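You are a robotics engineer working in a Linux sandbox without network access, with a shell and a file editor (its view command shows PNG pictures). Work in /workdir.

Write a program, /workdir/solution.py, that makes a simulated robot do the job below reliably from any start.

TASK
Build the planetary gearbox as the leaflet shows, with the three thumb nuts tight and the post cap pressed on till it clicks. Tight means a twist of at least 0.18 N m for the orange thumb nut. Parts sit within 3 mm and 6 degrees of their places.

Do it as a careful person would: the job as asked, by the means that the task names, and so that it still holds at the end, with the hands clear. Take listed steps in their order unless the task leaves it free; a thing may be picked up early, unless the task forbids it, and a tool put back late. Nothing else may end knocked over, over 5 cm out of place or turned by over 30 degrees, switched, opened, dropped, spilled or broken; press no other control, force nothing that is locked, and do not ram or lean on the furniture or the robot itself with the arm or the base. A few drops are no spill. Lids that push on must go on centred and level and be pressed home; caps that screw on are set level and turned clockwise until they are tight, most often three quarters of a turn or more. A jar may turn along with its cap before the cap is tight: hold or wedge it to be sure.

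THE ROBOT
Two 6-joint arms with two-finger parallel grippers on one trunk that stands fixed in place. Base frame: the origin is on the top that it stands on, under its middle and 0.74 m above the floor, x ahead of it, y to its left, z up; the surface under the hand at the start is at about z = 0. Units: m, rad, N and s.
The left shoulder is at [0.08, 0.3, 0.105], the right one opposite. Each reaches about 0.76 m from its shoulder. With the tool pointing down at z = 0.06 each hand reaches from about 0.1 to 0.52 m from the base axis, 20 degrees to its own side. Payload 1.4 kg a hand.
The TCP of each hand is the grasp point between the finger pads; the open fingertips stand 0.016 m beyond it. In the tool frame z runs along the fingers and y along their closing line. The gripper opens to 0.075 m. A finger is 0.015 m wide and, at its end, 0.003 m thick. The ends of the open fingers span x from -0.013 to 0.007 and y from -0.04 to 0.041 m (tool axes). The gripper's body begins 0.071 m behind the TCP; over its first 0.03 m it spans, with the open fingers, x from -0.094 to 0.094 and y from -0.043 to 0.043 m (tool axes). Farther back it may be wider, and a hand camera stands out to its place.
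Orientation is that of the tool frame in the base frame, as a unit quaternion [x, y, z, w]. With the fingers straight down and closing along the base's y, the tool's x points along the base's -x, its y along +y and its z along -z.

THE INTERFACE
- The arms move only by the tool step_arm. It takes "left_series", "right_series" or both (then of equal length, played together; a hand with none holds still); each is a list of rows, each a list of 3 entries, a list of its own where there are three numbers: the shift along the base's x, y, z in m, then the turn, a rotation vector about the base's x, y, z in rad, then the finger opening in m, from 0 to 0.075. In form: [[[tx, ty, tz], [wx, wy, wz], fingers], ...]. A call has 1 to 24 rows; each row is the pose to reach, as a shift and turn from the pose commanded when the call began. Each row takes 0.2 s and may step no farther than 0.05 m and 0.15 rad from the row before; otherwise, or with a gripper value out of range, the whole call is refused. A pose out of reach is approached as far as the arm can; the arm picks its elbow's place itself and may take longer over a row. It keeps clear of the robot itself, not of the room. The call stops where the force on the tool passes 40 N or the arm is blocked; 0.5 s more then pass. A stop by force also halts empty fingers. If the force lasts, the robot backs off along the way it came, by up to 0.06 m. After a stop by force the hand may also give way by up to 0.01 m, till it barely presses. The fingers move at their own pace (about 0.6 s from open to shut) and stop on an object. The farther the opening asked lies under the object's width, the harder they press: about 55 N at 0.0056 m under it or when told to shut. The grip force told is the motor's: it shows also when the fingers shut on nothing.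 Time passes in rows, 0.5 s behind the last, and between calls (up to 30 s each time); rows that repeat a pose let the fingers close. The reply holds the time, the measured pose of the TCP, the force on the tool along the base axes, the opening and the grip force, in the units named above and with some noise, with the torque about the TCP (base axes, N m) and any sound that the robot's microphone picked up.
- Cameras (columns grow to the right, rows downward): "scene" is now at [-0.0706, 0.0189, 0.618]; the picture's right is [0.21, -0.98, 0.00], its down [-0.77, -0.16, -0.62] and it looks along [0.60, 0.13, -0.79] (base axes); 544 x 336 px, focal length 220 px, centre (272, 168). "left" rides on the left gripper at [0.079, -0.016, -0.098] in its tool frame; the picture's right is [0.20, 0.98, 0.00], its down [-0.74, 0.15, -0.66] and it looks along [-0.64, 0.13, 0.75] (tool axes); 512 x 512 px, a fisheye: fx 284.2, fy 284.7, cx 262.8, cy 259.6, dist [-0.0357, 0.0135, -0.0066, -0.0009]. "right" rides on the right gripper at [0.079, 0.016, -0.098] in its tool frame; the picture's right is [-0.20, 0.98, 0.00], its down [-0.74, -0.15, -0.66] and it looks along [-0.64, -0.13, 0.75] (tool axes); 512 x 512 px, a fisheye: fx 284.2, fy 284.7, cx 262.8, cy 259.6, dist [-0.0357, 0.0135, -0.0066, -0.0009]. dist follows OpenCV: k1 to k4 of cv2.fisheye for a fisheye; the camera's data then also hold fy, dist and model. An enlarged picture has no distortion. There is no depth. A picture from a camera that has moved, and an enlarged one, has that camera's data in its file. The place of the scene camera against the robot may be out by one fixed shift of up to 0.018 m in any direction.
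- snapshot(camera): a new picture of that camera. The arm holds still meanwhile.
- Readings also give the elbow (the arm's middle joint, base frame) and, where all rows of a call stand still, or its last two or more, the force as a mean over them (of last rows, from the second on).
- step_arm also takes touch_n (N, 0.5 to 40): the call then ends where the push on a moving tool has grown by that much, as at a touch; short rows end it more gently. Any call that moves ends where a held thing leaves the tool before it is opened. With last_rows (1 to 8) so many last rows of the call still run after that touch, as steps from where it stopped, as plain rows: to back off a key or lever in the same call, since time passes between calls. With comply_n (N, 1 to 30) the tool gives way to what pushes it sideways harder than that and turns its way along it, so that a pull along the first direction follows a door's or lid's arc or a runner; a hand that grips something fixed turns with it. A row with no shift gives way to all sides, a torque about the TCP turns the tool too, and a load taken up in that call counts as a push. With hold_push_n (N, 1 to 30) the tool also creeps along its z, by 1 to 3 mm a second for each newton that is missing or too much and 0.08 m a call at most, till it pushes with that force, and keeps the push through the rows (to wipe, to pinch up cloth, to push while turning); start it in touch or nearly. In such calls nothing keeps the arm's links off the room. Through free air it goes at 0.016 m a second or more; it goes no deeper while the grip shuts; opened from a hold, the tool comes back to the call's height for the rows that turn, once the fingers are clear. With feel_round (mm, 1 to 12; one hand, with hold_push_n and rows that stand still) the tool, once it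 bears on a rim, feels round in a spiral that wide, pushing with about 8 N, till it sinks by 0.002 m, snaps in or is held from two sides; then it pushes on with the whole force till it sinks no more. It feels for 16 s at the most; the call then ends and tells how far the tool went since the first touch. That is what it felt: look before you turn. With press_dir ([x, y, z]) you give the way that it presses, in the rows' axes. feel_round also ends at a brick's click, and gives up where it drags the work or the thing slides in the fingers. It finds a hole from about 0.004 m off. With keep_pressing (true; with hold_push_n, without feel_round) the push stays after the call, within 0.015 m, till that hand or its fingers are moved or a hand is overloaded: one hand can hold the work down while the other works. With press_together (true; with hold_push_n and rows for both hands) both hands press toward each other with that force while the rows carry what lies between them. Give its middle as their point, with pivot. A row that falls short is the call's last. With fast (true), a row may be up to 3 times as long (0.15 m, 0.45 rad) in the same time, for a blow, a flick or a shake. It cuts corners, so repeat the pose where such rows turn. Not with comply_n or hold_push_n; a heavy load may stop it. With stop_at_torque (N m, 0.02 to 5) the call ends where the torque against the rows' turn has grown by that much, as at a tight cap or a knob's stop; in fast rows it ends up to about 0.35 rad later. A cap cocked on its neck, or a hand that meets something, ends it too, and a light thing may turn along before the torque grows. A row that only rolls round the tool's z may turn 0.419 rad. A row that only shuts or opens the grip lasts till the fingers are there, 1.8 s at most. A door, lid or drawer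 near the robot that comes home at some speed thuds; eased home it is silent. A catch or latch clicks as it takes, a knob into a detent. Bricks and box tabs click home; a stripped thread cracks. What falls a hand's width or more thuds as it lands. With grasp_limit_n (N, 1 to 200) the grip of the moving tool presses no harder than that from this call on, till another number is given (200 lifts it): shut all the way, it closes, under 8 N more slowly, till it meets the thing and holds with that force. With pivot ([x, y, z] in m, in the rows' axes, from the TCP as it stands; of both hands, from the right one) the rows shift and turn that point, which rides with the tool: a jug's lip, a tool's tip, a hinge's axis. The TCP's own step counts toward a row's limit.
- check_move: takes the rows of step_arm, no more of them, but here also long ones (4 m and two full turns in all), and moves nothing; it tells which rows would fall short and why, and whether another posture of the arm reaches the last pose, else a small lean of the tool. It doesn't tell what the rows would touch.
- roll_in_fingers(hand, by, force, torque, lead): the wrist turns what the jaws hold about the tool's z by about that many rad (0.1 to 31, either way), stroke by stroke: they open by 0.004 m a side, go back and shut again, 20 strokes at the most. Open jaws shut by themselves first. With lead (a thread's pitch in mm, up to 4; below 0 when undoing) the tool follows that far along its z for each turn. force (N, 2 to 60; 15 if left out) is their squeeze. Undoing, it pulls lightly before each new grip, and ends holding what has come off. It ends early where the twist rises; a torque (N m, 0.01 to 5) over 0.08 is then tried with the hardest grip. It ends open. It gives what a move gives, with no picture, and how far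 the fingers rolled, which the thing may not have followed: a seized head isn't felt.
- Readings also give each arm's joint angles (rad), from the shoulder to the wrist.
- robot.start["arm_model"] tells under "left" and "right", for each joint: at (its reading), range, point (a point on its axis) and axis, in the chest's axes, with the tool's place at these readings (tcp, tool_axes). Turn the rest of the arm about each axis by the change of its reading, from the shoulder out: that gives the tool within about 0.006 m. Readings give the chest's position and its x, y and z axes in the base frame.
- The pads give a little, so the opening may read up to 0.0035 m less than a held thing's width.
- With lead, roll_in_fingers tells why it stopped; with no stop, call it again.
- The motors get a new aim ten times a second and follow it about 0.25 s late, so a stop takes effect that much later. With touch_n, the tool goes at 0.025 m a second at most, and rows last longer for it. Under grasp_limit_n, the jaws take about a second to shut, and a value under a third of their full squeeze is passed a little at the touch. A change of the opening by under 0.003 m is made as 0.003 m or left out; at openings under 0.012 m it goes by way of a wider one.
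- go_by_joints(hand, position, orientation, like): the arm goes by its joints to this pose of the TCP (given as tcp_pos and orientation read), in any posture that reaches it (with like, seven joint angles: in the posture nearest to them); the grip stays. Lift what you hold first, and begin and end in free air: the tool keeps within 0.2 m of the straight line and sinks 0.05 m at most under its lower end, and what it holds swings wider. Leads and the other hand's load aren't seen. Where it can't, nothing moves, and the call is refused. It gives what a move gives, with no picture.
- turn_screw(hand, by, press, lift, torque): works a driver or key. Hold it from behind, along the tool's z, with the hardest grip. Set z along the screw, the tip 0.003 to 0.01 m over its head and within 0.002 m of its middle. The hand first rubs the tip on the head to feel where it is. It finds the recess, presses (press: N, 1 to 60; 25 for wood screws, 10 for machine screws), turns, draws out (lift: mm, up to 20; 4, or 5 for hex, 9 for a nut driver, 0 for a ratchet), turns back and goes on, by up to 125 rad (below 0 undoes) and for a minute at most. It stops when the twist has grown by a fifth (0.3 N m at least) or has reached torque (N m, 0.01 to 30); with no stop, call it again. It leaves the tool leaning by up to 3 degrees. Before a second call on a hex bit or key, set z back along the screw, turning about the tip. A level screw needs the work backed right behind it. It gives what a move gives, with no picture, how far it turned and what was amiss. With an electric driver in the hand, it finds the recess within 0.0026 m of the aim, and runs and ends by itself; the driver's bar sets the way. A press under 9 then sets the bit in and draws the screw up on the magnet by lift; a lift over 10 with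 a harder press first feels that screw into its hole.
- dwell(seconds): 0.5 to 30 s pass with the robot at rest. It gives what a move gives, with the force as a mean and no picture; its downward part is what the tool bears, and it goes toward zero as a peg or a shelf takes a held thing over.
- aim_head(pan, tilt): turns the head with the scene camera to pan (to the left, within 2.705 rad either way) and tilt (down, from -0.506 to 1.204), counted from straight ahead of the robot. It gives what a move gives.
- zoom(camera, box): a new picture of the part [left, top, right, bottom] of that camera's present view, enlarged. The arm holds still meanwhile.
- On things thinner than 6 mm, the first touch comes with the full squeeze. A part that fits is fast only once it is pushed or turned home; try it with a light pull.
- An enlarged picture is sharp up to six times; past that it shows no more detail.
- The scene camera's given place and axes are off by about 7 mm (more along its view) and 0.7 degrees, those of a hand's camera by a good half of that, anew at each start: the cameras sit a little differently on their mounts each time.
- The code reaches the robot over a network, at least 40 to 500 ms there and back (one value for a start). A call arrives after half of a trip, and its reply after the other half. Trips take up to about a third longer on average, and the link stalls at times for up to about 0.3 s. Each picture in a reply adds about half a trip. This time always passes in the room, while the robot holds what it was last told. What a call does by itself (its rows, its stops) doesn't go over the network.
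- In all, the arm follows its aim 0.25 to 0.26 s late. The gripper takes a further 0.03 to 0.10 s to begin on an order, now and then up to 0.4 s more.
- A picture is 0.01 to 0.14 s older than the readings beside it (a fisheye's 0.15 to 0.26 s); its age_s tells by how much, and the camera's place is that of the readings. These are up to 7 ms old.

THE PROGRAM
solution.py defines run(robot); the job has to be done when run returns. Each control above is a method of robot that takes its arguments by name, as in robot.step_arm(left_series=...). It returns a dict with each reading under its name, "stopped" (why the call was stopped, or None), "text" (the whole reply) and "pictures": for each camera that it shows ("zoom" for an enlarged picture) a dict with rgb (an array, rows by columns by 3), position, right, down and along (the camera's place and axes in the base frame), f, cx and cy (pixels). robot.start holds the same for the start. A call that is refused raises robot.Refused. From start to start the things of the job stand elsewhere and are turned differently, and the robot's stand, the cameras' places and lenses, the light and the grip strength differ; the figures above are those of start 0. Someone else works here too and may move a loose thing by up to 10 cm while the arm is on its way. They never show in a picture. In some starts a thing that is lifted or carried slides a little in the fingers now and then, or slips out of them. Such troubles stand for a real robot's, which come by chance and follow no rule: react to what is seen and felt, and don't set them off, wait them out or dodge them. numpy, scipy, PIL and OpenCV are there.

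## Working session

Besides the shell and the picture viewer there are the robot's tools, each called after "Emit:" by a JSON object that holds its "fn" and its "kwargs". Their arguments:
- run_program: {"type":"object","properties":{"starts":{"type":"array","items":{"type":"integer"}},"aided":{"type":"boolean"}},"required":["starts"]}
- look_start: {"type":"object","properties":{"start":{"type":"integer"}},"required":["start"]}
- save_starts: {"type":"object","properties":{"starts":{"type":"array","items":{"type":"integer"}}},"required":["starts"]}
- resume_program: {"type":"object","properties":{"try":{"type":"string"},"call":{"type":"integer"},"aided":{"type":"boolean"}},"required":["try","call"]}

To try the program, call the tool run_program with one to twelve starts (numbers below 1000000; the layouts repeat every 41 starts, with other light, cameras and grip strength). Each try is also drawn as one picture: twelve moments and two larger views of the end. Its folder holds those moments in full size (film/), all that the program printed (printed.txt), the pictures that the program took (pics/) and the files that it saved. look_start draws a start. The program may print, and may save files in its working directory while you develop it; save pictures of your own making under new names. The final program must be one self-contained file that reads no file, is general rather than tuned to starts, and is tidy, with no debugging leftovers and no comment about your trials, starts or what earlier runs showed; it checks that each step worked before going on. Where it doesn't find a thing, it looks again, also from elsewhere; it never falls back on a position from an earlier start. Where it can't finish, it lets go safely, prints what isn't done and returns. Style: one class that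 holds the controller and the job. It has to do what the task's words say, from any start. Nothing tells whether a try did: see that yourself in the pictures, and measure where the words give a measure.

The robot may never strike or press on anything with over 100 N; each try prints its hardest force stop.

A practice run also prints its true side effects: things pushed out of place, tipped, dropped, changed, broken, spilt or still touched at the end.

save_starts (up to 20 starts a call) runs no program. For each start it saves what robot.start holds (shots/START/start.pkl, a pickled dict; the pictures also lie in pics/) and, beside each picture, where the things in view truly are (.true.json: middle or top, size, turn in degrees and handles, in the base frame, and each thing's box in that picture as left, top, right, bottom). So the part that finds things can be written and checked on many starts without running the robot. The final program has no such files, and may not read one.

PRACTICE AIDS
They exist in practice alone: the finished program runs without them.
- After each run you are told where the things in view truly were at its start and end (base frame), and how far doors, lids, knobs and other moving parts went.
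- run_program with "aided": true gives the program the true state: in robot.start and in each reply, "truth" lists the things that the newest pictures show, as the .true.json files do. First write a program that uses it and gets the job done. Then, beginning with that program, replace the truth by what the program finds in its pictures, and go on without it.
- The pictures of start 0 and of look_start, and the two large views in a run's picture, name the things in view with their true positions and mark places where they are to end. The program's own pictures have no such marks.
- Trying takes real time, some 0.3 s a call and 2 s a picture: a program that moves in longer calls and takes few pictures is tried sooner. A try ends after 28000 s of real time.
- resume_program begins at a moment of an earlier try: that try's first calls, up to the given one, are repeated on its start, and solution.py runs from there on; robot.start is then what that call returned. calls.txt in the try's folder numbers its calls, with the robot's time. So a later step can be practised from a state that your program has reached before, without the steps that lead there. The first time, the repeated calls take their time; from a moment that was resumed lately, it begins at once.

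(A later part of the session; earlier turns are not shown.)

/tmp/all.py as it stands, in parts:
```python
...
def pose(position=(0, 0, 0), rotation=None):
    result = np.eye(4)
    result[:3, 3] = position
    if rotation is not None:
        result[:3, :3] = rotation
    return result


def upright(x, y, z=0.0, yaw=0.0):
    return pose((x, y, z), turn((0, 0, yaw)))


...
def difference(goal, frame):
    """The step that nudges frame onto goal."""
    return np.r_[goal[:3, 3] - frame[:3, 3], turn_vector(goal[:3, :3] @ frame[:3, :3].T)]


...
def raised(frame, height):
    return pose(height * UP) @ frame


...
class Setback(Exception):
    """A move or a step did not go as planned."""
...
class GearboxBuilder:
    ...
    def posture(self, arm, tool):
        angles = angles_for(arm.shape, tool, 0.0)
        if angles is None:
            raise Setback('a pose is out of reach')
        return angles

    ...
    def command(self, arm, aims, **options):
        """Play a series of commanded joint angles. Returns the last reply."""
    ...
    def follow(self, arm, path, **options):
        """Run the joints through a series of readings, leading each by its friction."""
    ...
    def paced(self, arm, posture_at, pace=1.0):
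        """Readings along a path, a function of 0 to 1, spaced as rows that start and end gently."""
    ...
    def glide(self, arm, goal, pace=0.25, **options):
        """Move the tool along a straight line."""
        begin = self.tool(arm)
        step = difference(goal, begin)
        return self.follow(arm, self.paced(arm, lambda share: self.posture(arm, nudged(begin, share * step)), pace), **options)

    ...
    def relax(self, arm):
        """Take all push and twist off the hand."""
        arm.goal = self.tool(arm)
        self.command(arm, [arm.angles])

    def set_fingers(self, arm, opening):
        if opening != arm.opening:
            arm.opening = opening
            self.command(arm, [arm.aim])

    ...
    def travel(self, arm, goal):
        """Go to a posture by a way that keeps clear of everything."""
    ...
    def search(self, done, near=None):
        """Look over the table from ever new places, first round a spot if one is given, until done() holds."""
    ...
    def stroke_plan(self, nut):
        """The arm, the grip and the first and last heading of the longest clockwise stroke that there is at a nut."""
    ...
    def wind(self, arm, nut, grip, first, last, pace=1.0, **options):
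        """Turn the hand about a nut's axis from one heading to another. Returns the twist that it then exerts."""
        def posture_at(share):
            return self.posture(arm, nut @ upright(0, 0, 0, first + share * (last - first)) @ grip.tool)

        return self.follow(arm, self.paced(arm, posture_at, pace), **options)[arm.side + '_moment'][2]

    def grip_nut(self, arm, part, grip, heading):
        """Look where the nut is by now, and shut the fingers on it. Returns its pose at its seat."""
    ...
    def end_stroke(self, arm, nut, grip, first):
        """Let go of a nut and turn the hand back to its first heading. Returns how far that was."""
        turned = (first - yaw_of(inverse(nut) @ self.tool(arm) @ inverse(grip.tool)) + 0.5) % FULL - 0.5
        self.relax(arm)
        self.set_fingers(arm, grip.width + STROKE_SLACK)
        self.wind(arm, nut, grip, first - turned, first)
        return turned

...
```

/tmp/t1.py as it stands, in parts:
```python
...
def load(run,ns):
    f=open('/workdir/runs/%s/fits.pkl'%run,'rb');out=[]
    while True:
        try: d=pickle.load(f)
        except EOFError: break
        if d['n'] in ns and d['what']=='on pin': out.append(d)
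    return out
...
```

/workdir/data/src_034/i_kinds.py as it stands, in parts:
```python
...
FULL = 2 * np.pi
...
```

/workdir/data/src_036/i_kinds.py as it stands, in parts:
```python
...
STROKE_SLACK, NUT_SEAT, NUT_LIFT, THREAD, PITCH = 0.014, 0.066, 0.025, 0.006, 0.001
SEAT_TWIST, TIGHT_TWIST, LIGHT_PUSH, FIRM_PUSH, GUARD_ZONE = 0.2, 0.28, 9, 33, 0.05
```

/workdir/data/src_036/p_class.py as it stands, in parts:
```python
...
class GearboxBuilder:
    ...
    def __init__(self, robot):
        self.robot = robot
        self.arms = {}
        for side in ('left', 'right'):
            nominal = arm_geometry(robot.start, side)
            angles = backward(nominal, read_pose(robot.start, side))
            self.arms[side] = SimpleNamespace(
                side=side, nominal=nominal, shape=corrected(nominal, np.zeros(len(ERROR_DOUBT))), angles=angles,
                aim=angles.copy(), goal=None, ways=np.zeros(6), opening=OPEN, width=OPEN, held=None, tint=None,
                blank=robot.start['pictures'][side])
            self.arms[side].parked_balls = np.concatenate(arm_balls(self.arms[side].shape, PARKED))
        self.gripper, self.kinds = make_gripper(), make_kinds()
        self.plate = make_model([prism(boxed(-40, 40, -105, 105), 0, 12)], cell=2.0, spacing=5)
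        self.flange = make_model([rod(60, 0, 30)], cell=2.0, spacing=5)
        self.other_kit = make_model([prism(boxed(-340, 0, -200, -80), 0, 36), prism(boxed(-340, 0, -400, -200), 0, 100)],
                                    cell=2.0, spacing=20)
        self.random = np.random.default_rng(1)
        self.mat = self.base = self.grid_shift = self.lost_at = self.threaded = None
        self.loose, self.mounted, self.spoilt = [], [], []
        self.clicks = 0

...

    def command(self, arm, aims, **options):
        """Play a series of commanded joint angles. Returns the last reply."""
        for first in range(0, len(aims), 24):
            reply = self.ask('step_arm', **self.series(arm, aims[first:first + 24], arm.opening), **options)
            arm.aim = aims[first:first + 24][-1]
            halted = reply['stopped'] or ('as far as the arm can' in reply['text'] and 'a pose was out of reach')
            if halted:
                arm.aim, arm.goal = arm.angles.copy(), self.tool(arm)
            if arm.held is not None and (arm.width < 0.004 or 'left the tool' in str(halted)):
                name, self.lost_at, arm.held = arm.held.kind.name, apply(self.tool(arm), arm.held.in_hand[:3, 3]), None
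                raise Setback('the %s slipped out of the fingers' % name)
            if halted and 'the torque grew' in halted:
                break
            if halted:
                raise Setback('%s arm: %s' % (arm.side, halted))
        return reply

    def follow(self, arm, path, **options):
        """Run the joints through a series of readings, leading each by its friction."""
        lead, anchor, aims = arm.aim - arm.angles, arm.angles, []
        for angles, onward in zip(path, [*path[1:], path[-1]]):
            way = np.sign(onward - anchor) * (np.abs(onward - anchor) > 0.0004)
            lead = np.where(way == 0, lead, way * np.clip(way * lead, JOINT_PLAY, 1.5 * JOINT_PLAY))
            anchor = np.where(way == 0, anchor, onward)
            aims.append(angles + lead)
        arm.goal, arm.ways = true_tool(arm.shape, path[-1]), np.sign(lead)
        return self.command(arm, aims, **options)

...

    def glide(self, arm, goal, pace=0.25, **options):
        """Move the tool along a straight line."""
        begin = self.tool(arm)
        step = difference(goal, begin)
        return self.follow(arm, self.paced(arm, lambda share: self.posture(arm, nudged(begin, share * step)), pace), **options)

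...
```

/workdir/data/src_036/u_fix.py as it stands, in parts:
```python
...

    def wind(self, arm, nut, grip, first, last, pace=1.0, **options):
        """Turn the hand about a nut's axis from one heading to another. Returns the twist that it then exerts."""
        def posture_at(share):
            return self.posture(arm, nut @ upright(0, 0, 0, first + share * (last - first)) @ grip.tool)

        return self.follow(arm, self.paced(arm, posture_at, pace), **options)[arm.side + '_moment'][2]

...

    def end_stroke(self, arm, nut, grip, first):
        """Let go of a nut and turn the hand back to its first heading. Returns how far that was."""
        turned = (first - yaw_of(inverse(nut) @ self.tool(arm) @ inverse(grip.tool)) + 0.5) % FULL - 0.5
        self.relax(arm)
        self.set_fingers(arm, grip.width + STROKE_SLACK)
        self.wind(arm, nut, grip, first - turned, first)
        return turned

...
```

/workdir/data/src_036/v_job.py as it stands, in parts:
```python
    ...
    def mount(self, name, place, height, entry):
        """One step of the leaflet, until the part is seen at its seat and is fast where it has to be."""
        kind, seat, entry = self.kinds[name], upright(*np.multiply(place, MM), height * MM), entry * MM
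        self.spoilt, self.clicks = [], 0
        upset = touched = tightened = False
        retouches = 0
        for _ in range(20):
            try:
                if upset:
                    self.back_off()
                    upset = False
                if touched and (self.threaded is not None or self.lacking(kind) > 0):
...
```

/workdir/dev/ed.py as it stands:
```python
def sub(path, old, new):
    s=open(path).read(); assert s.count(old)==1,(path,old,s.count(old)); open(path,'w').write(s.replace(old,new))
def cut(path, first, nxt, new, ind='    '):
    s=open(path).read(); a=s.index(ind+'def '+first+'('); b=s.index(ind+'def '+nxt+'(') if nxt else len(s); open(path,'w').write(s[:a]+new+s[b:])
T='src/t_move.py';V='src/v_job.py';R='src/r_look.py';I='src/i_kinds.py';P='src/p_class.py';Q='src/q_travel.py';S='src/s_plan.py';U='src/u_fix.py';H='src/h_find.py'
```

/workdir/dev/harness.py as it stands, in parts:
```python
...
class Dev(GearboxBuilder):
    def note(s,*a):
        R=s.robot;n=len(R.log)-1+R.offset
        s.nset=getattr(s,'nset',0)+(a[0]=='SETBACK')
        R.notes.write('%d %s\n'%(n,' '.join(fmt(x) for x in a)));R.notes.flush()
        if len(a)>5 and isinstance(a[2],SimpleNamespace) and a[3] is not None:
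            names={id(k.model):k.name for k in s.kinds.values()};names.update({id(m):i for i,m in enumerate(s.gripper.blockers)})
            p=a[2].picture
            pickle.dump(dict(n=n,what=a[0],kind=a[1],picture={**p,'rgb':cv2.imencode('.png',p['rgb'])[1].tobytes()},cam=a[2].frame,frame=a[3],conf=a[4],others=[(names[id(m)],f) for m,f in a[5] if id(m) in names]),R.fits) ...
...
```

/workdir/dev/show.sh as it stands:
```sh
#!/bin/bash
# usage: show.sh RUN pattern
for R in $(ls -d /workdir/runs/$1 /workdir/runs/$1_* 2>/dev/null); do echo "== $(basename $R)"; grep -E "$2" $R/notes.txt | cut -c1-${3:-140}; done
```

```bash
cd /workdir; python - <<'E'
import pickle,re,numpy as np,glob
L=pickle.load(open('/workdir/runs/036_start129/log.pkl','rb'))
for i in (870,871,897,898,924,925,1060,1061,1062):
    fn,kw,r=L[i];print(i,fn,len(kw.get('left_series',[])),r['t'],r['left_moment'],r['left_wrist_force'],r['stopped']); 
print(L[871][2]['text'])
from collections import Counter
for f in sorted(glob.glob('/workdir/runs/036_*/log.pkl')):
    L=pickle.load(open(f,'rb'))
    c=Counter()
    for fn,kw,r in L:
        if 'stop_at_torque' in kw: c[re.sub(r'[\d.]+','#',str(r['stopped']))[:90]]+=1
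    print(f[14:26],dict(c))
E
dev/show.sh 036 'stroke ' | awk '/==/{printf "\n%s: ",$2;next} $3=="was"{printf "%.1f ",$4;next}{printf "\n   [%s %.1f] ",$3,$4-$5}'
```

```text
870 step_arm 1 1064.7 [0.02, 0.0, -0.01] [2.9, -2.0, -0.1] None
871 step_arm 24 1068.0 [-0.16, -0.21, -0.04] [1.8, -0.2, 2.5] stopped in row 7 (left hand): the torque grew by the amount asked; the commanded pose is now the measured one
897 step_arm 1 1116.9 [0.03, 0.02, -0.04] [2.7, -1.6, 0.4] None
898 step_arm 24 1119.5 [-0.06, -0.09, -0.02] [1.3, -0.7, 3.0] stopped in row 6 (left hand): the torque grew by the amount asked; the commanded pose is now the measured one
924 step_arm 1 1167.8 [-0.02, 0.01, -0.03] [-1.2, 1.3, 0.6] None
925 step_arm 24 1169.4 [0.0, -0.02, -0.07] [2.2, -1.2, 2.9] stopped in row 3 (left hand): the torque grew by the amount asked; the commanded pose is now the measured one
1060 step_arm 1 1418.4 [0.24, 0.2, 0.02] [3.2, -3.0, 2.1] None
1061 step_arm 24 1425.4 [0.01, 0.06, 0.03] [3.1, -1.5, 1.3] None
1062 step_arm 14 1429.2 [-0.03, 0.02, 0.06] [2.7, -1.3, -0.6] None
t: 1068.0
left_tcp_pos: [0.3456, 0.0534, 0.0869]
left_orientation: [-0.358, 0.934, -0.007, 0.011]
left_wrist_force: [1.8, -0.2, 2.5]
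left_moment: [-0.16, -0.21, -0.04]
left_width: 0.0235
left_finger_force: 58.0
left_joint angles: [0.604, 0.422, 0.0, 1.461, 1.236, 1.581, 1.337]
left_elbow: [0.1659, 0.227, 0.3461]
right_tcp_pos: [0.3623, -0.3026, 0.4614]
right_orientation: [0.0, 0.732, -0.006, 0.682]
right_wrist_force: [0.1, 0.0, 0.7]
right_moment: [0.03, 0.04, -0.02]
right_width: 0.075
right_finger_force: 0.1
right_joint angles: [-0.005, -0.497, 0.0, 1.485, 0.654, 1.574, -0.009]
right_elbow: [-0.046, -0.2992, 0.337]
left joints allow a turn about the tool's z of: [3.491, -0.524]
chest position: [-0.0, -0.0, 0.1049]
chest axes: [[1.0, 0.0, 0.0], [0.0, 1.0, 0.0], [0.0, 0.0, 1.0]]
head pan, tilt: [0.4, 1.052]
stopped in row 7 (left hand): the torque grew by the amount asked; the commanded pose is now the measured one
036_start129 {'stopped in row # (left hand): the torque grew by the amount asked; the commanded pose is n': 20, 'None': 6}
036_start84/ {'stopped in row # (left hand): the torque grew by the amount asked; the commanded pose is n': 16, 'None': 28}
036_start86/ {'None': 10, 'stopped in row # (left hand): the torque grew by the amount asked; the commanded pose is n': 21}
036_start90/ {'None': 38, 'stopped in row # (right hand): the torque grew by the amount asked; the commanded pose is ': 6, 'stopped in row # (left hand): the torque grew by the amount asked; the commanded pose is n': 1}
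036_start91/ {'None': 44, 'stopped in row # (left hand): the torque grew by the amount asked; the commanded pose is n': 12, 'stopped in row # (right hand): the torque grew by the amount asked; the commanded pose is ': 3}
036_start92/ {'stopped in row # (left hand): the torque grew by the amount asked; the commanded pose is n': 19, 'None': 19}
036_start93/ {'stopped in row # (left hand): the torque grew by the amount asked; the commanded pose is n': 23, 'None': 13}
036_start95/ {'stopped in row # (left hand): the torque grew by the amount asked; the commanded pose is n': 18, 'None': 23}

036_start129: 
   [left 4.0] 0.5 0.3 0.0 0.0 0.1 0.0 0.3 4.0 0.2 0.0 0.2 0.5 1.6 0.3 0.1 4.0 0.0 0.1 0.4 0.2 4.0 0.0 0.1 
036_start84: 
   [left 4.2] 0.4 0.0 1.1 0.1 4.2 0.1 4.2 4.2 0.0 0.5 0.1 0.1 0.0 0.2 0.0 4.2 4.2 0.3 2.2 
   [left 4.2] 4.2 0.8 4.2 4.2 4.2 4.2 4.2 4.2 4.2 2.9 
   [left 4.2] 
036_start86: 
   [left 4.0] 4.0 0.1 0.3 0.0 1.2 4.0 0.0 0.4 0.0 4.0 0.5 0.2 0.2 0.9 0.2 0.1 0.3 0.5 0.3 0.2 0.0 0.0 4.0 
   [left 4.2] 0.0 4.2 0.1 
036_start90: 
   [right 4.0] 4.0 4.0 0.5 0.2 4.0 4.0 0.1 4.0 4.0 0.1 4.0 0.1 4.0 0.2 
   [left 2.3] 2.2 2.2 2.2 2.2 2.2 2.2 2.2 2.2 2.3 2.3 2.2 2.2 2.3 2.3 2.3 2.3 2.2 
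   [left 3.8] 3.8 3.8 0.3 
036_start91: 
   [left 2.4] 2.4 2.4 0.1 2.4 2.4 2.4 2.4 2.4 2.4 2.4 2.4 2.4 2.4 2.4 2.4 2.4 1.0 
   [left 4.0] 4.0 0.0 0.3 0.3 0.7 4.0 4.0 4.0 4.0 4.0 4.0 0.0 -0.0 0.3 0.2 0.2 0.1 
   [right 4.0] 2.0 2.0 1.6 
036_start92: 
   [left 4.0] 0.0 0.1 1.2 1.7 4.0 0.4 1.2 4.0 0.5 0.4 0.3 4.0 0.4 0.4 0.9 4.0 0.2 1.2 0.6 0.0 
   [left 4.0] 0.0 4.0 0.0 4.0 4.0 4.0 4.0 1.0 
036_start93: 
   [left 4.2] 0.2 0.1 0.5 1.8 0.7 0.1 -0.0 0.4 0.1 0.4 0.3 0.4 0.1 4.2 0.3 0.4 4.2 2.3 0.1 0.6 0.1 0.7 0.3 0.0 0.4 
   [left 2.6] 2.6 2.6 2.6 2.6 
036_start95: 
   [left 4.0] 0.4 4.0 0.2 0.1 4.0 0.1 0.1 1.3 4.0 4.0 0.4 0.7 1.2 0.8 0.1 0.0 2.4 3.0 
   [left 4.2] 4.2 4.2 4.2 1.3 4.2 0.6 4.1 4.1 0.5 4.2 0.3 
```

```bash
cd /workdir; sed -n '/def stroke_plan/,$p' data/src_034/u_fix.py; dev/show.sh 034 'CHECKPOINT (nut|crank|cap|END)' 80
```

```text
    def stroke_plan(self, nut):
        """The arm, the grip and the first and last heading of the longest clockwise stroke that there is at a nut."""
        land, best = relief(self.bodies(), nut[:3, 3], 0.2, MM), (0.3, None)
        headings = np.arange(72) * FULL / 36
        for arm, tilt in product(self.ready_arms(), TILTS[:5]):
            grip, first, roll = make_grip((0, 0), 0, 25.5, 5, 0, tilt), None, 0
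            tools = [nut @ upright(0, 0, 0, heading) @ grip.tool for heading in headings[:36]]
            free = [self.strain(arm, tool, grip.width + STROKE_SLACK, land, 0.025, 3 * MM) < np.inf for tool in tools]
            for heading, tool, can in zip(headings, tools * 2, free * 2):
                if not can:
                    first = None
                    continue
                if first is None or abs(self.posture(arm, tool)[5] - roll) > 1:
                    first = heading
                roll = self.posture(arm, tool)[5]
                merit = (heading - first) * (1 - 0.8 * tilt) * (0.8 if self.parked(arm) else 1)
                best = max(best, (merit, (arm, grip, heading, first)), key=lambda option: option[0])
        if best[1] is None:
            raise Setback('no hand can turn at the nut')
        return best[1]

    def wind(self, arm, nut, grip, first, last, pace=1.0):
        """Turn the hand about a nut's axis from one heading to another. Returns the twist that it then exerts."""
        def posture_at(share):
            return self.posture(arm, nut @ upright(0, 0, 0, first + share * (last - first)) @ grip.tool)

        return self.follow(arm, self.paced(arm, posture_at, pace))[arm.side + '_moment'][2]

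    def grip_nut(self, arm, part, grip, heading, force):
        """Look where the nut is by now, and shut the fingers on it. Returns its pose at its seat."""
        self.rest()
        base, _ = self.measure_base(arm)
        nut = upright(*apply(base, part.seat[:3, 3])[:2], NUT_SEAT)
        for _ in range(2):
            self.creep(arm, nut @ upright(0, 0, 0, heading) @ grip.tool, 0.7)
        self.note('at nut', difference(self.tool(arm), arm.goal))
        self.set_fingers(arm, 0.0, force)
        if abs(arm.width - grip.width) > 0.005:
            raise Setback('the nut is not on its stud')
        return nut

    def tighten(self, part):
        """Run a nut down its thread with a light grip, which slips at the seat, and make it tight with a firm one."""
        nut = upright(*part.pose[:2, 3], NUT_SEAT)
        arm, grip, first, last = self.stroke_plan(nut)
        self.note('stroke', arm.side, first, last, grip.cost)
        tool = nut @ upright(0, 0, 0, first) @ grip.tool
        self.travel(arm, self.posture(arm, raised(tool, 0.025)))
        self.set_fingers(arm, grip.width + STROKE_SLACK)
        self.glide(arm, tool)
        needed, twists, tight = FULL * THREAD / PITCH / (first - last), [], False
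        while not tight:
            if len(twists) > 1.6 * needed + 2:
                raise Setback('the nut does not get tight')
            nut = self.grip_nut(arm, part, grip, first, LIGHT_GRIP)
            twists.append(self.wind(arm, nut, grip, first, last))
            self.note('turn', twists[-1], difference(self.tool(arm), arm.goal))
            self.relax(arm)
            self.set_fingers(arm, grip.width + STROKE_SLACK)
            self.wind(arm, nut, grip, last, first)
            friction = np.clip(np.median(twists), 0, 0.12)
            if twists[-1] > friction + 0.08 or len(twists) > 1.05 * needed:
                tight = self.pull_tight(arm, part, grip, first, max(last, first - 0.9), friction + TIGHT_TWIST)
        self.glide(arm, raised(arm.goal, 0.04))

    def pull_tight(self, arm, part, grip, first, last, twist):
        """Turn a nut on in small steps with a firm grip. Tells whether the twist was reached."""
        nut, heading, reached = self.grip_nut(arm, part, grip, first, FULL_GRIP), first, 0
        while heading > last + 0.07 and reached < 2:
            felt = self.wind(arm, nut, grip, heading, heading - 0.07, 0.3)
            self.note('tight', felt, twist, difference(self.tool(arm), arm.goal))
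            reached += felt > twist
            heading -= 0.07
        self.relax(arm)
        self.set_fingers(arm, grip.width + STROKE_SLACK)
        self.wind(arm, nut, grip, heading, first)
        return reached == 2
== 034_start46
621 CHECKPOINT nut t= 589.2 real 804.1 cpu 29.56
907 CHECKPOINT nut t= 1180 real 2014 cpu 36.53
1261 CHECKPOINT nut t= 1528 real 2754 cpu 41.11
1519 CHECKPOINT crank t= 2009 real 3727 cpu 47.22
1574 CHECKPOINT cap t= 2074 real 3829 cpu 51.02
1588 CHECKPOINT END t= 2103 real 3866 cpu 70.52
== 034_start82
1013 CHECKPOINT nut t= 772.2 real 1071 cpu 36.52
1248 CHECKPOINT nut t= 1166 real 1866 cpu 41.8
1933 CHECKPOINT END t= 2327 real 4393 cpu 58.3
== 034_start83
1031 CHECKPOINT nut t= 869.5 real 1136 cpu 37.04
1236 CHECKPOINT nut t= 1250 real 1877 cpu 41.94
1570 CHECKPOINT nut t= 1645 real 2680 cpu 46.76
1848 CHECKPOINT crank t= 2085 real 3598 cpu 52.84
1957 CHECKPOINT cap t= 2183 real 3735 cpu 59.01
2012 CHECKPOINT END t= 2244 real 3814 cpu 60.22
== 034_start85
642 CHECKPOINT nut t= 545.3 real 743.3 cpu 27.07
811 CHECKPOINT nut t= 867 real 1449 cpu 30.88
1104 CHECKPOINT nut t= 1249 real 2162 cpu 37.51
1720 CHECKPOINT END t= 1919 real 2671 cpu 58.97
== 034_start87
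592 CHECKPOINT nut t= 787.8 real 983.2 cpu 29.04
760 CHECKPOINT nut t= 1186 real 1729 cpu 33.13
1114 CHECKPOINT nut t= 1665 real 2603 cpu 38.2
1292 CHECKPOINT crank t= 2066 real 3388 cpu 42.09
1354 CHECKPOINT cap t= 2164 real 3537 cpu 46.47
1402 CHECKPOINT END t= 2240 real 3647 cpu 49.4
== 034_start88
1051 CHECKPOINT nut t= 782.4 real 1005 cpu 35.28
1226 CHECKPOINT nut t= 1114 real 1710 cpu 39.05
1407 CHECKPOINT nut t= 1461 real 2472 cpu 43.79
4789 CHECKPOINT END t= 1934 real 3319 cpu 107.3
== 034_start89
901 CHECKPOINT nut t= 842.6 real 1094 cpu 40.15
1193 CHECKPOINT nut t= 1235 real 1830 cpu 46.97
2007 CHECKPOINT END t= 2743 real 4800 cpu 63.68
== 034_start97
813 CHECKPOINT nut t= 885.7 real 1035 cpu 36.15
996 CHECKPOINT nut t= 1279 real 1778 cpu 40.05
1187 CHECKPOINT nut t= 1665 real 2577 cpu 43.98
1356 CHECKPOINT crank t= 2044 real 3350 cpu 47.83
1396 CHECKPOINT cap t= 2104 real 3434 cpu 50.71
1439 CHECKPOINT END t= 2170 real 3502 cpu 52.47
```

```bash
cd /workdir; python - <<'E'
import glob,re
for f in sorted(glob.glob('/workdir/runs/036_*/notes.txt')):
    L=open(f).read().splitlines()
    for i,l in enumerate(L):
        if 'CHECKPOINT nut' in l and i>0:
            seg=[x for x in L[max(0,i-45):i] if re.search(r' (turn|tight|stroke was|base) ',x)]
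            if not any('tight' in x for x in seg): continue
            k=max(j for j,x in enumerate(seg) if ' turn ' in x)
            print(f[14:26])
            for x in seg[k-1:]:
                x=re.sub(r'base base +','',x)
                print('   ',x[:90])
E
```

```text
036_start84/
    1356 (219.6 106.2 0.3 y-87.7 t0.0) 0.4981  [-0.0 -0.1 0.3|0.0 -0.0 0.0]
    1359 turn -0.07 [0.0 0.0 0.0|0.0 0.0 0.0]
    1362 stroke was 2.23
    1364 (219.9 106.7 0.3 y-87.8 t0.0) 0.5567  [0.4 0.5 0.3|0.0 -0.0 -0.0]
    1367 tight 0.03 0.3 [0.4 -0.5 0.1|-0.3 0.0 2.2]
    1368 tight 0.07 0.3 [0.4 -0.0 0.1|-0.0 -0.0 2.2]
    1369 tight 0.08 0.3 [0.4 0.1 0.1|-0.3 -0.1 2.4]
    1370 tight 0.1 0.3 [0.5 0.1 0.1|-0.0 0.1 1.9]
    1371 tight 0.14 0.3 [0.4 -0.1 0.1|0.1 0.0 1.7]
    1372 tight 0.16 0.3 [0.1 -0.5 0.2|-0.2 0.3 2.2]
    1373 tight 0.21 0.3 [-0.7 -1.1 0.0|0.0 0.2 2.3]
    1374 tight 0.21 0.3 [-0.6 -1.0 -0.3|0.1 0.1 2.3]
    1375 tight 0.29 0.3 [-0.9 -1.3 0.0|-0.2 0.1 3.0]
    1376 tight 0.24 0.3 [-0.3 -1.0 0.0|0.2 0.4 2.8]
    1377 tight 0.41 0.3 [0.1 -1.1 0.2|0.3 0.0 3.1]
    1378 tight 0.44 0.3 [-0.1 -1.7 0.0|-0.1 0.3 3.8]
    1385 (221.4 108.3 0.1 y-88.3 t0.0) 0.6333  [1.5 1.5 0.1|0.0 0.0 -0.6]
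036_start84/
    1619 (217.6 106.3 0.2 y-86.1 t0.1) 0.6842  [-0.8 -0.5 0.2|0.0 0.0 -0.0]
    1623 turn -0.3 [0.0 0.0 0.0|0.0 0.0 0.0]
    1627 stroke was 2.918
    1629 (217.5 106.8 0.1 y-85.8 t0.0) 0.6642  [-0.1 0.6 0.1|0.0 0.0 0.3]
    1632 tight 0.33 0.32 [0.5 -0.6 -0.2|-0.4 0.2 3.0]
    1633 tight 0.23 0.32 [0.8 0.6 -0.6|-0.0 0.0 2.4]
    1634 tight 0.22 0.32 [1.3 1.0 -0.2|0.1 -0.0 2.3]
    1635 tight 0.37 0.32 [0.6 0.2 -0.4|0.1 -0.1 3.1]
    1642 (217.5 107.0 0.3 y-85.7 t0.0) 0.6744  [-0.1 0.1 0.3|0.0 0.0 0.1]
036_start86/
    1534 (316.4 251.3 -0.1 y-91.8 t0.0) 0.5664  [0.5 0.2 -0.1|-0.0 0.0 -0.1]
    1538 turn 0.17 [0.7 0.4 0.2|-0.5 -0.2 3.0]
    1542 stroke was 3.961
    1544 (316.2 251.4 -0.1 y-91.9 t0.0) 0.5785  [-0.3 0.0 -0.1|-0.0 0.0 -0.0]
    1547 tight 0.2 0.3 [1.5 0.8 -1.0|0.1 0.3 2.5]
    1548 tight 0.26 0.3 [1.6 0.9 -1.0|-0.0 0.2 3.0]
    1549 tight 0.32 0.3 [1.0 -0.4 -0.8|0.2 0.1 3.5]
    1550 tight 0.4 0.3 [1.4 -0.8 -0.9|0.0 0.4 2.9]
    1557 (316.8 253.0 0.1 y-92.5 t0.0) 0.5191  [0.6 1.6 0.1|0.0 -0.0 -0.6]
036_start90/
    1713 (406.4 25.8 0.1 y125.1 t0.0) 0.5769  [-0.5 0.1 0.1|0.0 0.0 0.0]
    1716 turn -0.06 [0.0 0.0 0.0|0.0 0.0 0.0]
    1719 stroke was 0.2221
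    1721 (406.9 25.9 0.1 y125.2 t0.0) 0.5858  [0.5 0.1 0.1|0.0 0.0 0.1]
    1725 tight 0.08 0.31 [-0.5 1.9 -0.3|0.2 -0.0 2.0]
    1726 tight 0.16 0.31 [-0.3 2.0 -0.3|0.3 0.0 1.9]
    1727 tight 0.15 0.31 [-0.3 2.1 -0.1|0.4 0.0 2.3]
    1728 tight 0.22 0.31 [0.2 1.7 -0.1|0.3 0.1 2.3]
    1729 tight 0.27 0.31 [0.2 1.8 -0.3|0.3 -0.0 2.8]
    1730 tight 0.32 0.31 [1.0 0.9 -0.2|0.3 -0.3 3.0]
    1731 tight 0.35 0.31 [0.1 1.8 -0.1|0.2 -0.2 3.4]
    1738 (405.7 26.3 -0.3 y125.4 t0.0) 0.679  [-1.2 0.4 -0.3|0.0 0.0 0.3]
036_start90/
    2025 (404.4 26.9 0.2 y125.6 t0.0) 0.5875  [-0.4 0.1 0.2|-0.0 -0.0 -0.0]
    2028 turn 0.22 [2.0 1.6 -0.3|0.1 0.0 1.1]
    2031 stroke was 2.25
    2033 (404.8 27.0 0.2 y125.7 t0.0) 0.6301  [0.4 0.2 0.2|-0.0 -0.0 0.0]
    2036 tight 0.23 0.36 [1.4 1.4 0.4|0.2 -0.6 1.0]
    2037 tight 0.34 0.36 [1.2 1.5 0.5|0.2 -1.0 0.8]
    2038 tight 0.34 0.36 [1.0 1.0 0.5|-0.0 -0.6 1.5]
    2039 tight 0.4 0.36 [1.3 1.6 0.7|-0.3 -0.7 1.3]
    2040 tight 0.43 0.36 [1.0 1.2 0.4|-0.3 -0.7 1.8]
    2047 (406.0 28.2 0.2 y125.9 t0.0) 0.6769  [1.1 1.1 0.2|-0.0 -0.0 0.2]
036_start91/
    1124 (360.0 28.4 0.2 y-87.6 t0.0) 0.7657  [-0.5 -0.4 0.2|0.0 0.0 -0.1]
    1129 turn -0.17 [0.0 0.0 0.0|0.0 0.0 0.0]
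    1132 stroke was 0.9821
    1134 (360.5 28.6 -0.0 y-87.6 t0.0) 0.7464  [0.5 0.2 -0.0|0.0 -0.0 0.0]
    1137 tight 0.13 0.33 [0.7 1.0 0.7|-0.2 -0.3 2.3]
    1138 tight 0.24 0.33 [1.1 0.8 0.4|-0.2 -0.3 2.6]
    1139 tight 0.4 0.33 [1.2 0.9 0.5|-0.5 -0.3 3.1]
    1140 tight 0.42 0.33 [0.9 0.4 0.5|-0.5 -0.3 3.6]
    1147 (361.6 29.3 0.2 y-87.4 t0.0) 0.7416  [1.1 0.7 0.2|0.0 0.0 0.2]
036_start91/
    1536 (358.3 28.2 0.6 y-86.4 t0.0) 0.736  [0.1 0.2 0.6|0.0 0.0 0.1]
    1539 turn -0.16 [0.0 0.0 0.0|0.0 0.0 0.0]
    1542 stroke was 0.09673
    1544 (358.3 28.1 0.8 y-86.3 t0.0) 0.7191  [-0.1 -0.1 0.8|0.0 0.0 0.0]
    1549 tight 0.23 0.3 [1.5 0.8 -0.1|0.3 0.1 2.0]
    1550 tight 0.22 0.3 [2.9 2.2 0.1|0.3 -0.1 3.0]
    1551 tight 0.22 0.3 [3.5 2.4 0.3|0.4 0.1 2.4]
    1552 tight 0.29 0.3 [3.5 2.6 0.2|0.7 0.1 3.0]
    1553 tight 0.34 0.3 [3.7 2.8 0.2|0.6 -0.1 3.3]
    1554 tight 0.37 0.3 [3.3 2.6 0.2|0.7 -0.4 3.5]
    1561 (361.2 32.0 0.1 y-88.2 t0.1) 0.7498  [2.9 4.0 0.1|0.1 0.0 -1.9]
036_start92/
    1214 (351.6 273.8 -0.0 y-85.1 t0.0) 0.5408  [0.1 0.1 -0.0|-0.0 -0.0 -0.0]
    1218 turn -0.09 [0.0 0.0 0.0|0.0 0.0 0.0]
    1221 stroke was 0.01276
    1223 (351.2 274.3 -0.1 y-85.1 t0.0) 0.5382  [-0.4 0.5 -0.1|0.0 -0.0 0.0]
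    1226 tight 0.13 0.3 [1.6 1.3 -1.0|-0.1 -0.2 2.5]
    1227 tight 0.18 0.3 [1.6 0.9 -1.4|0.0 -0.2 2.7]
    1228 tight 0.2 0.3 [1.5 0.6 -1.2|0.0 0.1 2.1]
    1229 tight 0.27 0.3 [1.4 -0.7 -0.7|-0.0 0.1 3.1]
    1230 tight 0.33 0.3 [1.5 0.4 -1.3|-0.1 0.1 3.4]
    1231 tight 0.28 0.3 [1.4 -0.5 -1.0|0.1 0.3 3.1]
    1232 tight 0.45 0.3 [1.9 -0.8 -0.7|-0.1 0.3 3.2]
    1239 (351.2 275.5 0.2 y-85.0 t0.0) 0.5178  [0.1 1.2 0.2|0.0 -0.0 0.1]
036_start93/
    1241 (434.9 363.1 0.4 y179.2 t0.0) 0.614  [0.2 -1.1 0.4|-0.0 0.0 -0.1]
    1245 turn -0.1 [0.0 0.0 0.0|0.0 0.0 0.0]
    1248 stroke was 0.4378
    1250 (435.0 362.8 0.3 y179.3 t0.0) 0.6001  [0.1 -0.3 0.3|-0.0 0.0 0.0]
    1253 tight 0.1 0.3 [-0.3 0.8 -1.3|0.1 0.1 2.0]
    1254 tight 0.15 0.3 [-0.3 1.1 -1.4|0.1 0.2 1.9]
    1255 tight 0.15 0.3 [-0.4 1.2 -1.1|0.3 0.3 2.1]
    1256 tight 0.16 0.3 [-0.4 0.8 -1.2|0.1 0.4 2.3]
    1257 tight 0.25 0.3 [-0.9 1.4 -1.1|0.0 0.4 2.7]
    1258 tight 0.3 0.3 [-0.5 -0.2 -1.4|0.1 0.5 2.5]
    1259 tight 0.29 0.3 [-0.7 0.2 -1.1|0.1 0.3 3.0]
    1260 tight 0.25 0.3 [-0.6 -0.7 -1.0|-0.0 0.7 2.6]
    1261 tight 0.18 0.3 [-0.7 -0.3 -1.1|0.1 0.2 1.9]
    1262 tight 0.26 0.3 [-0.7 0.2 -1.1|0.2 0.6 2.6]
    1263 tight 0.39 0.3 [-0.5 0.2 -1.2|0.0 0.4 3.3]
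    1264 tight 0.4 0.3 [-0.4 0.2 -1.0|0.1 0.6 3.1]
    1271 (434.4 365.3 0.8 y179.4 t0.0) 0.6363  [-0.6 2.5 0.8|-0.0 0.0 0.2]
036_start95/
    1320 (316.2 87.6 0.1 y-93.0 t0.0) 0.5455  [0.0 -0.5 0.1|0.0 -0.0 -0.0]
    1324 turn -0.14 [0.0 0.0 0.0|0.0 0.0 0.0]
    1328 stroke was 3.003
    1330 (316.2 87.7 0.2 y-93.1 t0.0) 0.5592  [-0.0 0.2 0.2|0.0 -0.0 -0.1]
    1333 tight 0.49 0.3 [0.5 -0.7 0.3|0.0 0.0 3.9]
    1334 tight 0.47 0.3 [0.8 -1.7 0.1|-0.2 0.3 3.8]
    1341 (315.6 88.4 0.5 y-95.2 t0.0) 0.7192  [-0.6 0.7 0.5|0.0 -0.0 -2.1]
```

```bash
cd /workdir; python - <<'E'
exec(open('dev/ed.py').read())
s=open(U).read()
a=s.index('    def end_stroke(')
s=s[:a]+'''    def turn_nut(self, arm, nut, grip, first, last):
        """One stroke: at one go while much of the thread is left, then in steps that get small as the twist rises.

        Returns the heading at which the stroke ended, and whether the nut is tight."""
        heading = first
        while heading > last + 0.05:
            twists = np.array([twist for _, twist in self.strokes])
            twists -= np.clip(np.median(twists[:10]), 0.02, 0.1)
            wound = np.cumsum([step for step, _ in self.strokes])
            if np.sum(twists[-3:] > TIGHT_TWIST) >= 2 or twists[-6:].mean() > 0.75 * TIGHT_TWIST:
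                return heading, True
            step = 0.1 if np.any(twists[wound > wound[-1] - 0.45] > SEAT_TWIST) else 0.4
            step = min(max(step, FULL * (THREAD / PITCH - 1) - wound[-1]), heading - last)
            self.strokes.append((step, self.wind(arm, nut, grip, heading, heading - step, min(5 * step, WIND_PACE))))
            self.note('turn', wound[-1], step, self.strokes[-1][1], difference(self.tool(arm), arm.goal))
            heading -= step
        return heading, False

    def tighten(self, part):
        """Run a nut down its thread stroke by stroke, until it is tight."""
        nut = upright(*part.pose[:2, 3], NUT_SEAT)
        arm, grip, first, last = self.stroke_plan(nut)
        self.note('stroke', arm.side, first, last, grip.cost)
        tool = nut @ upright(0, 0, 0, first) @ grip.tool
        self.travel(arm, self.posture(arm, raised(tool, NUT_LIFT)))
        self.set_fingers(arm, grip.width + STROKE_SLACK)
        self.glide(arm, tool)
        self.strokes += [(0.0, 0.05)] * 3
        for _ in range(int(1.5 * FULL * THREAD / PITCH / (first - last)) + 2):
            nut = self.grip_nut(arm, part, grip, first)
            heading, tight = self.turn_nut(arm, nut, grip, first, last)
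            self.relax(arm)
            self.set_fingers(arm, grip.width + STROKE_SLACK)
            self.wind(arm, nut, grip, heading, first, WIND_PACE)
            if tight:
                return self.glide(arm, raised(arm.goal, NUT_LIFT))
        raise Setback('the nut does not get tight')
'''
s=s.replace("def wind(self, arm, nut, grip, first, last, pace=1.0, **options):","def wind(self, arm, nut, grip, first, last, pace):")
s=s.replace("self.paced(arm, posture_at, pace), **options)[","self.paced(arm, posture_at, pace))[")
open(U,'w').write(s)
sub(I,"SEAT_TWIST, TIGHT_TWIST, LIGHT_PUSH, FIRM_PUSH, GUARD_ZONE = 0.2, 0.28, 9, 33, 0.05","SEAT_TWIST, TIGHT_TWIST, WIND_PACE, LIGHT_PUSH, FIRM_PUSH, GUARD_ZONE = 0.08, 0.28, 1.2, 9, 33, 0.05")
sub(P,"""            if halted and 'the torque grew' in halted:
                break
""","")
sub(P,"def command(self, arm, aims, **options):","def command(self, arm, aims):")
sub(P,"arm.opening), **options)","arm.opening))")
sub(P,"def follow(self, arm, path, **options):","def follow(self, arm, path):")
sub(P,"return self.command(arm, aims, **options)","return self.command(arm, aims)")
sub(P,"def glide(self, arm, goal, pace=0.25, **options):","def glide(self, arm, goal, pace=0.25):")
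sub(P,"share * step)), pace), **options)","share * step)), pace))")
sub(P,"self.loose, self.mounted, self.spoilt = [], [], []","self.loose, self.mounted, self.spoilt, self.strokes = [], [], [], []")
sub(V,"self.spoilt, self.clicks = [], 0","self.spoilt, self.strokes, self.clicks = [], [], 0")
E
grep -n "options)" src/*.py; python - <<'E'
import glob,re,numpy as np
for f in sorted(glob.glob('/workdir/runs/03[46]_*/notes.txt')):
    L=open(f).read().splitlines()
    t=[float(l.split()[2]) for l in L if ' turn ' in l and 'back' not in l and '[0.0 0.0 0.0|' not in l]
    t2=[float(l.split()[2]) for l in L if ' tight ' in l]
    if t: print(f[14:27],len(t),np.round(np.percentile(t,[0,10,50,80,90]),2),'| small steps',len(t2),np.round(np.percentile(t2,[5,50,70,80]),2))
E
```

```text
src/s_plan.py:66:        if min(option[0] for option in options) > AWKWARD and np.min(picks) < np.inf:
034_start46/n 44 [-0.02  0.02  0.06  0.1   0.14] | small steps 11 [0.18 0.37 0.42 0.42]
034_start82/n 68 [0.   0.02 0.06 0.09 0.11] | small steps 11 [0.2  0.37 0.39 0.4 ]
034_start83/n 31 [-0.02  0.02  0.05  0.06  0.07] | small steps 23 [0.03 0.07 0.29 0.35]
034_start85/n 20 [0.   0.02 0.04 0.06 0.08] | small steps 8 [0.27 0.34 0.38 0.42]
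034_start87/n 30 [0.01 0.02 0.05 0.08 0.12] | small steps 9 [0.3  0.39 0.4  0.4 ]
034_start88/n 20 [0.01 0.02 0.05 0.07 0.09] | small steps 8 [0.24 0.35 0.38 0.39]
034_start89/n 57 [0.01 0.03 0.08 0.13 0.14] | small steps 18 [0.24 0.42 0.51 0.56]
034_start97/n 30 [0.01 0.01 0.05 0.07 0.09] | small steps 10 [0.3  0.34 0.38 0.38]
036_start129/ 3 [0.05 0.05 0.06 0.06 0.06] | small steps 231 [0.01 0.04 0.06 0.06]
036_start84/n 13 [0.02 0.02 0.05 0.06 0.08] | small steps 184 [0.02 0.05 0.07 0.07]
036_start86/n 5 [0.05 0.05 0.07 0.1  0.13] | small steps 254 [0.02 0.05 0.06 0.07]
036_start90/n 27 [0.02 0.04 0.06 0.08 0.09] | small steps 84 [0.01 0.05 0.06 0.08]
036_start91/n 22 [0.02 0.04 0.06 0.07 0.08] | small steps 160 [0.02 0.05 0.07 0.07]
036_start92/n 9 [0.04 0.04 0.05 0.07 0.07] | small steps 223 [0.02 0.05 0.06 0.07]
036_start93/n 6 [0.03 0.04 0.04 0.07 0.08] | small steps 276 [0.02 0.05 0.06 0.07]
036_start95/n 11 [0.02 0.03 0.04 0.07 0.07] | small steps 205 [0.01 0.05 0.06 0.07]
```

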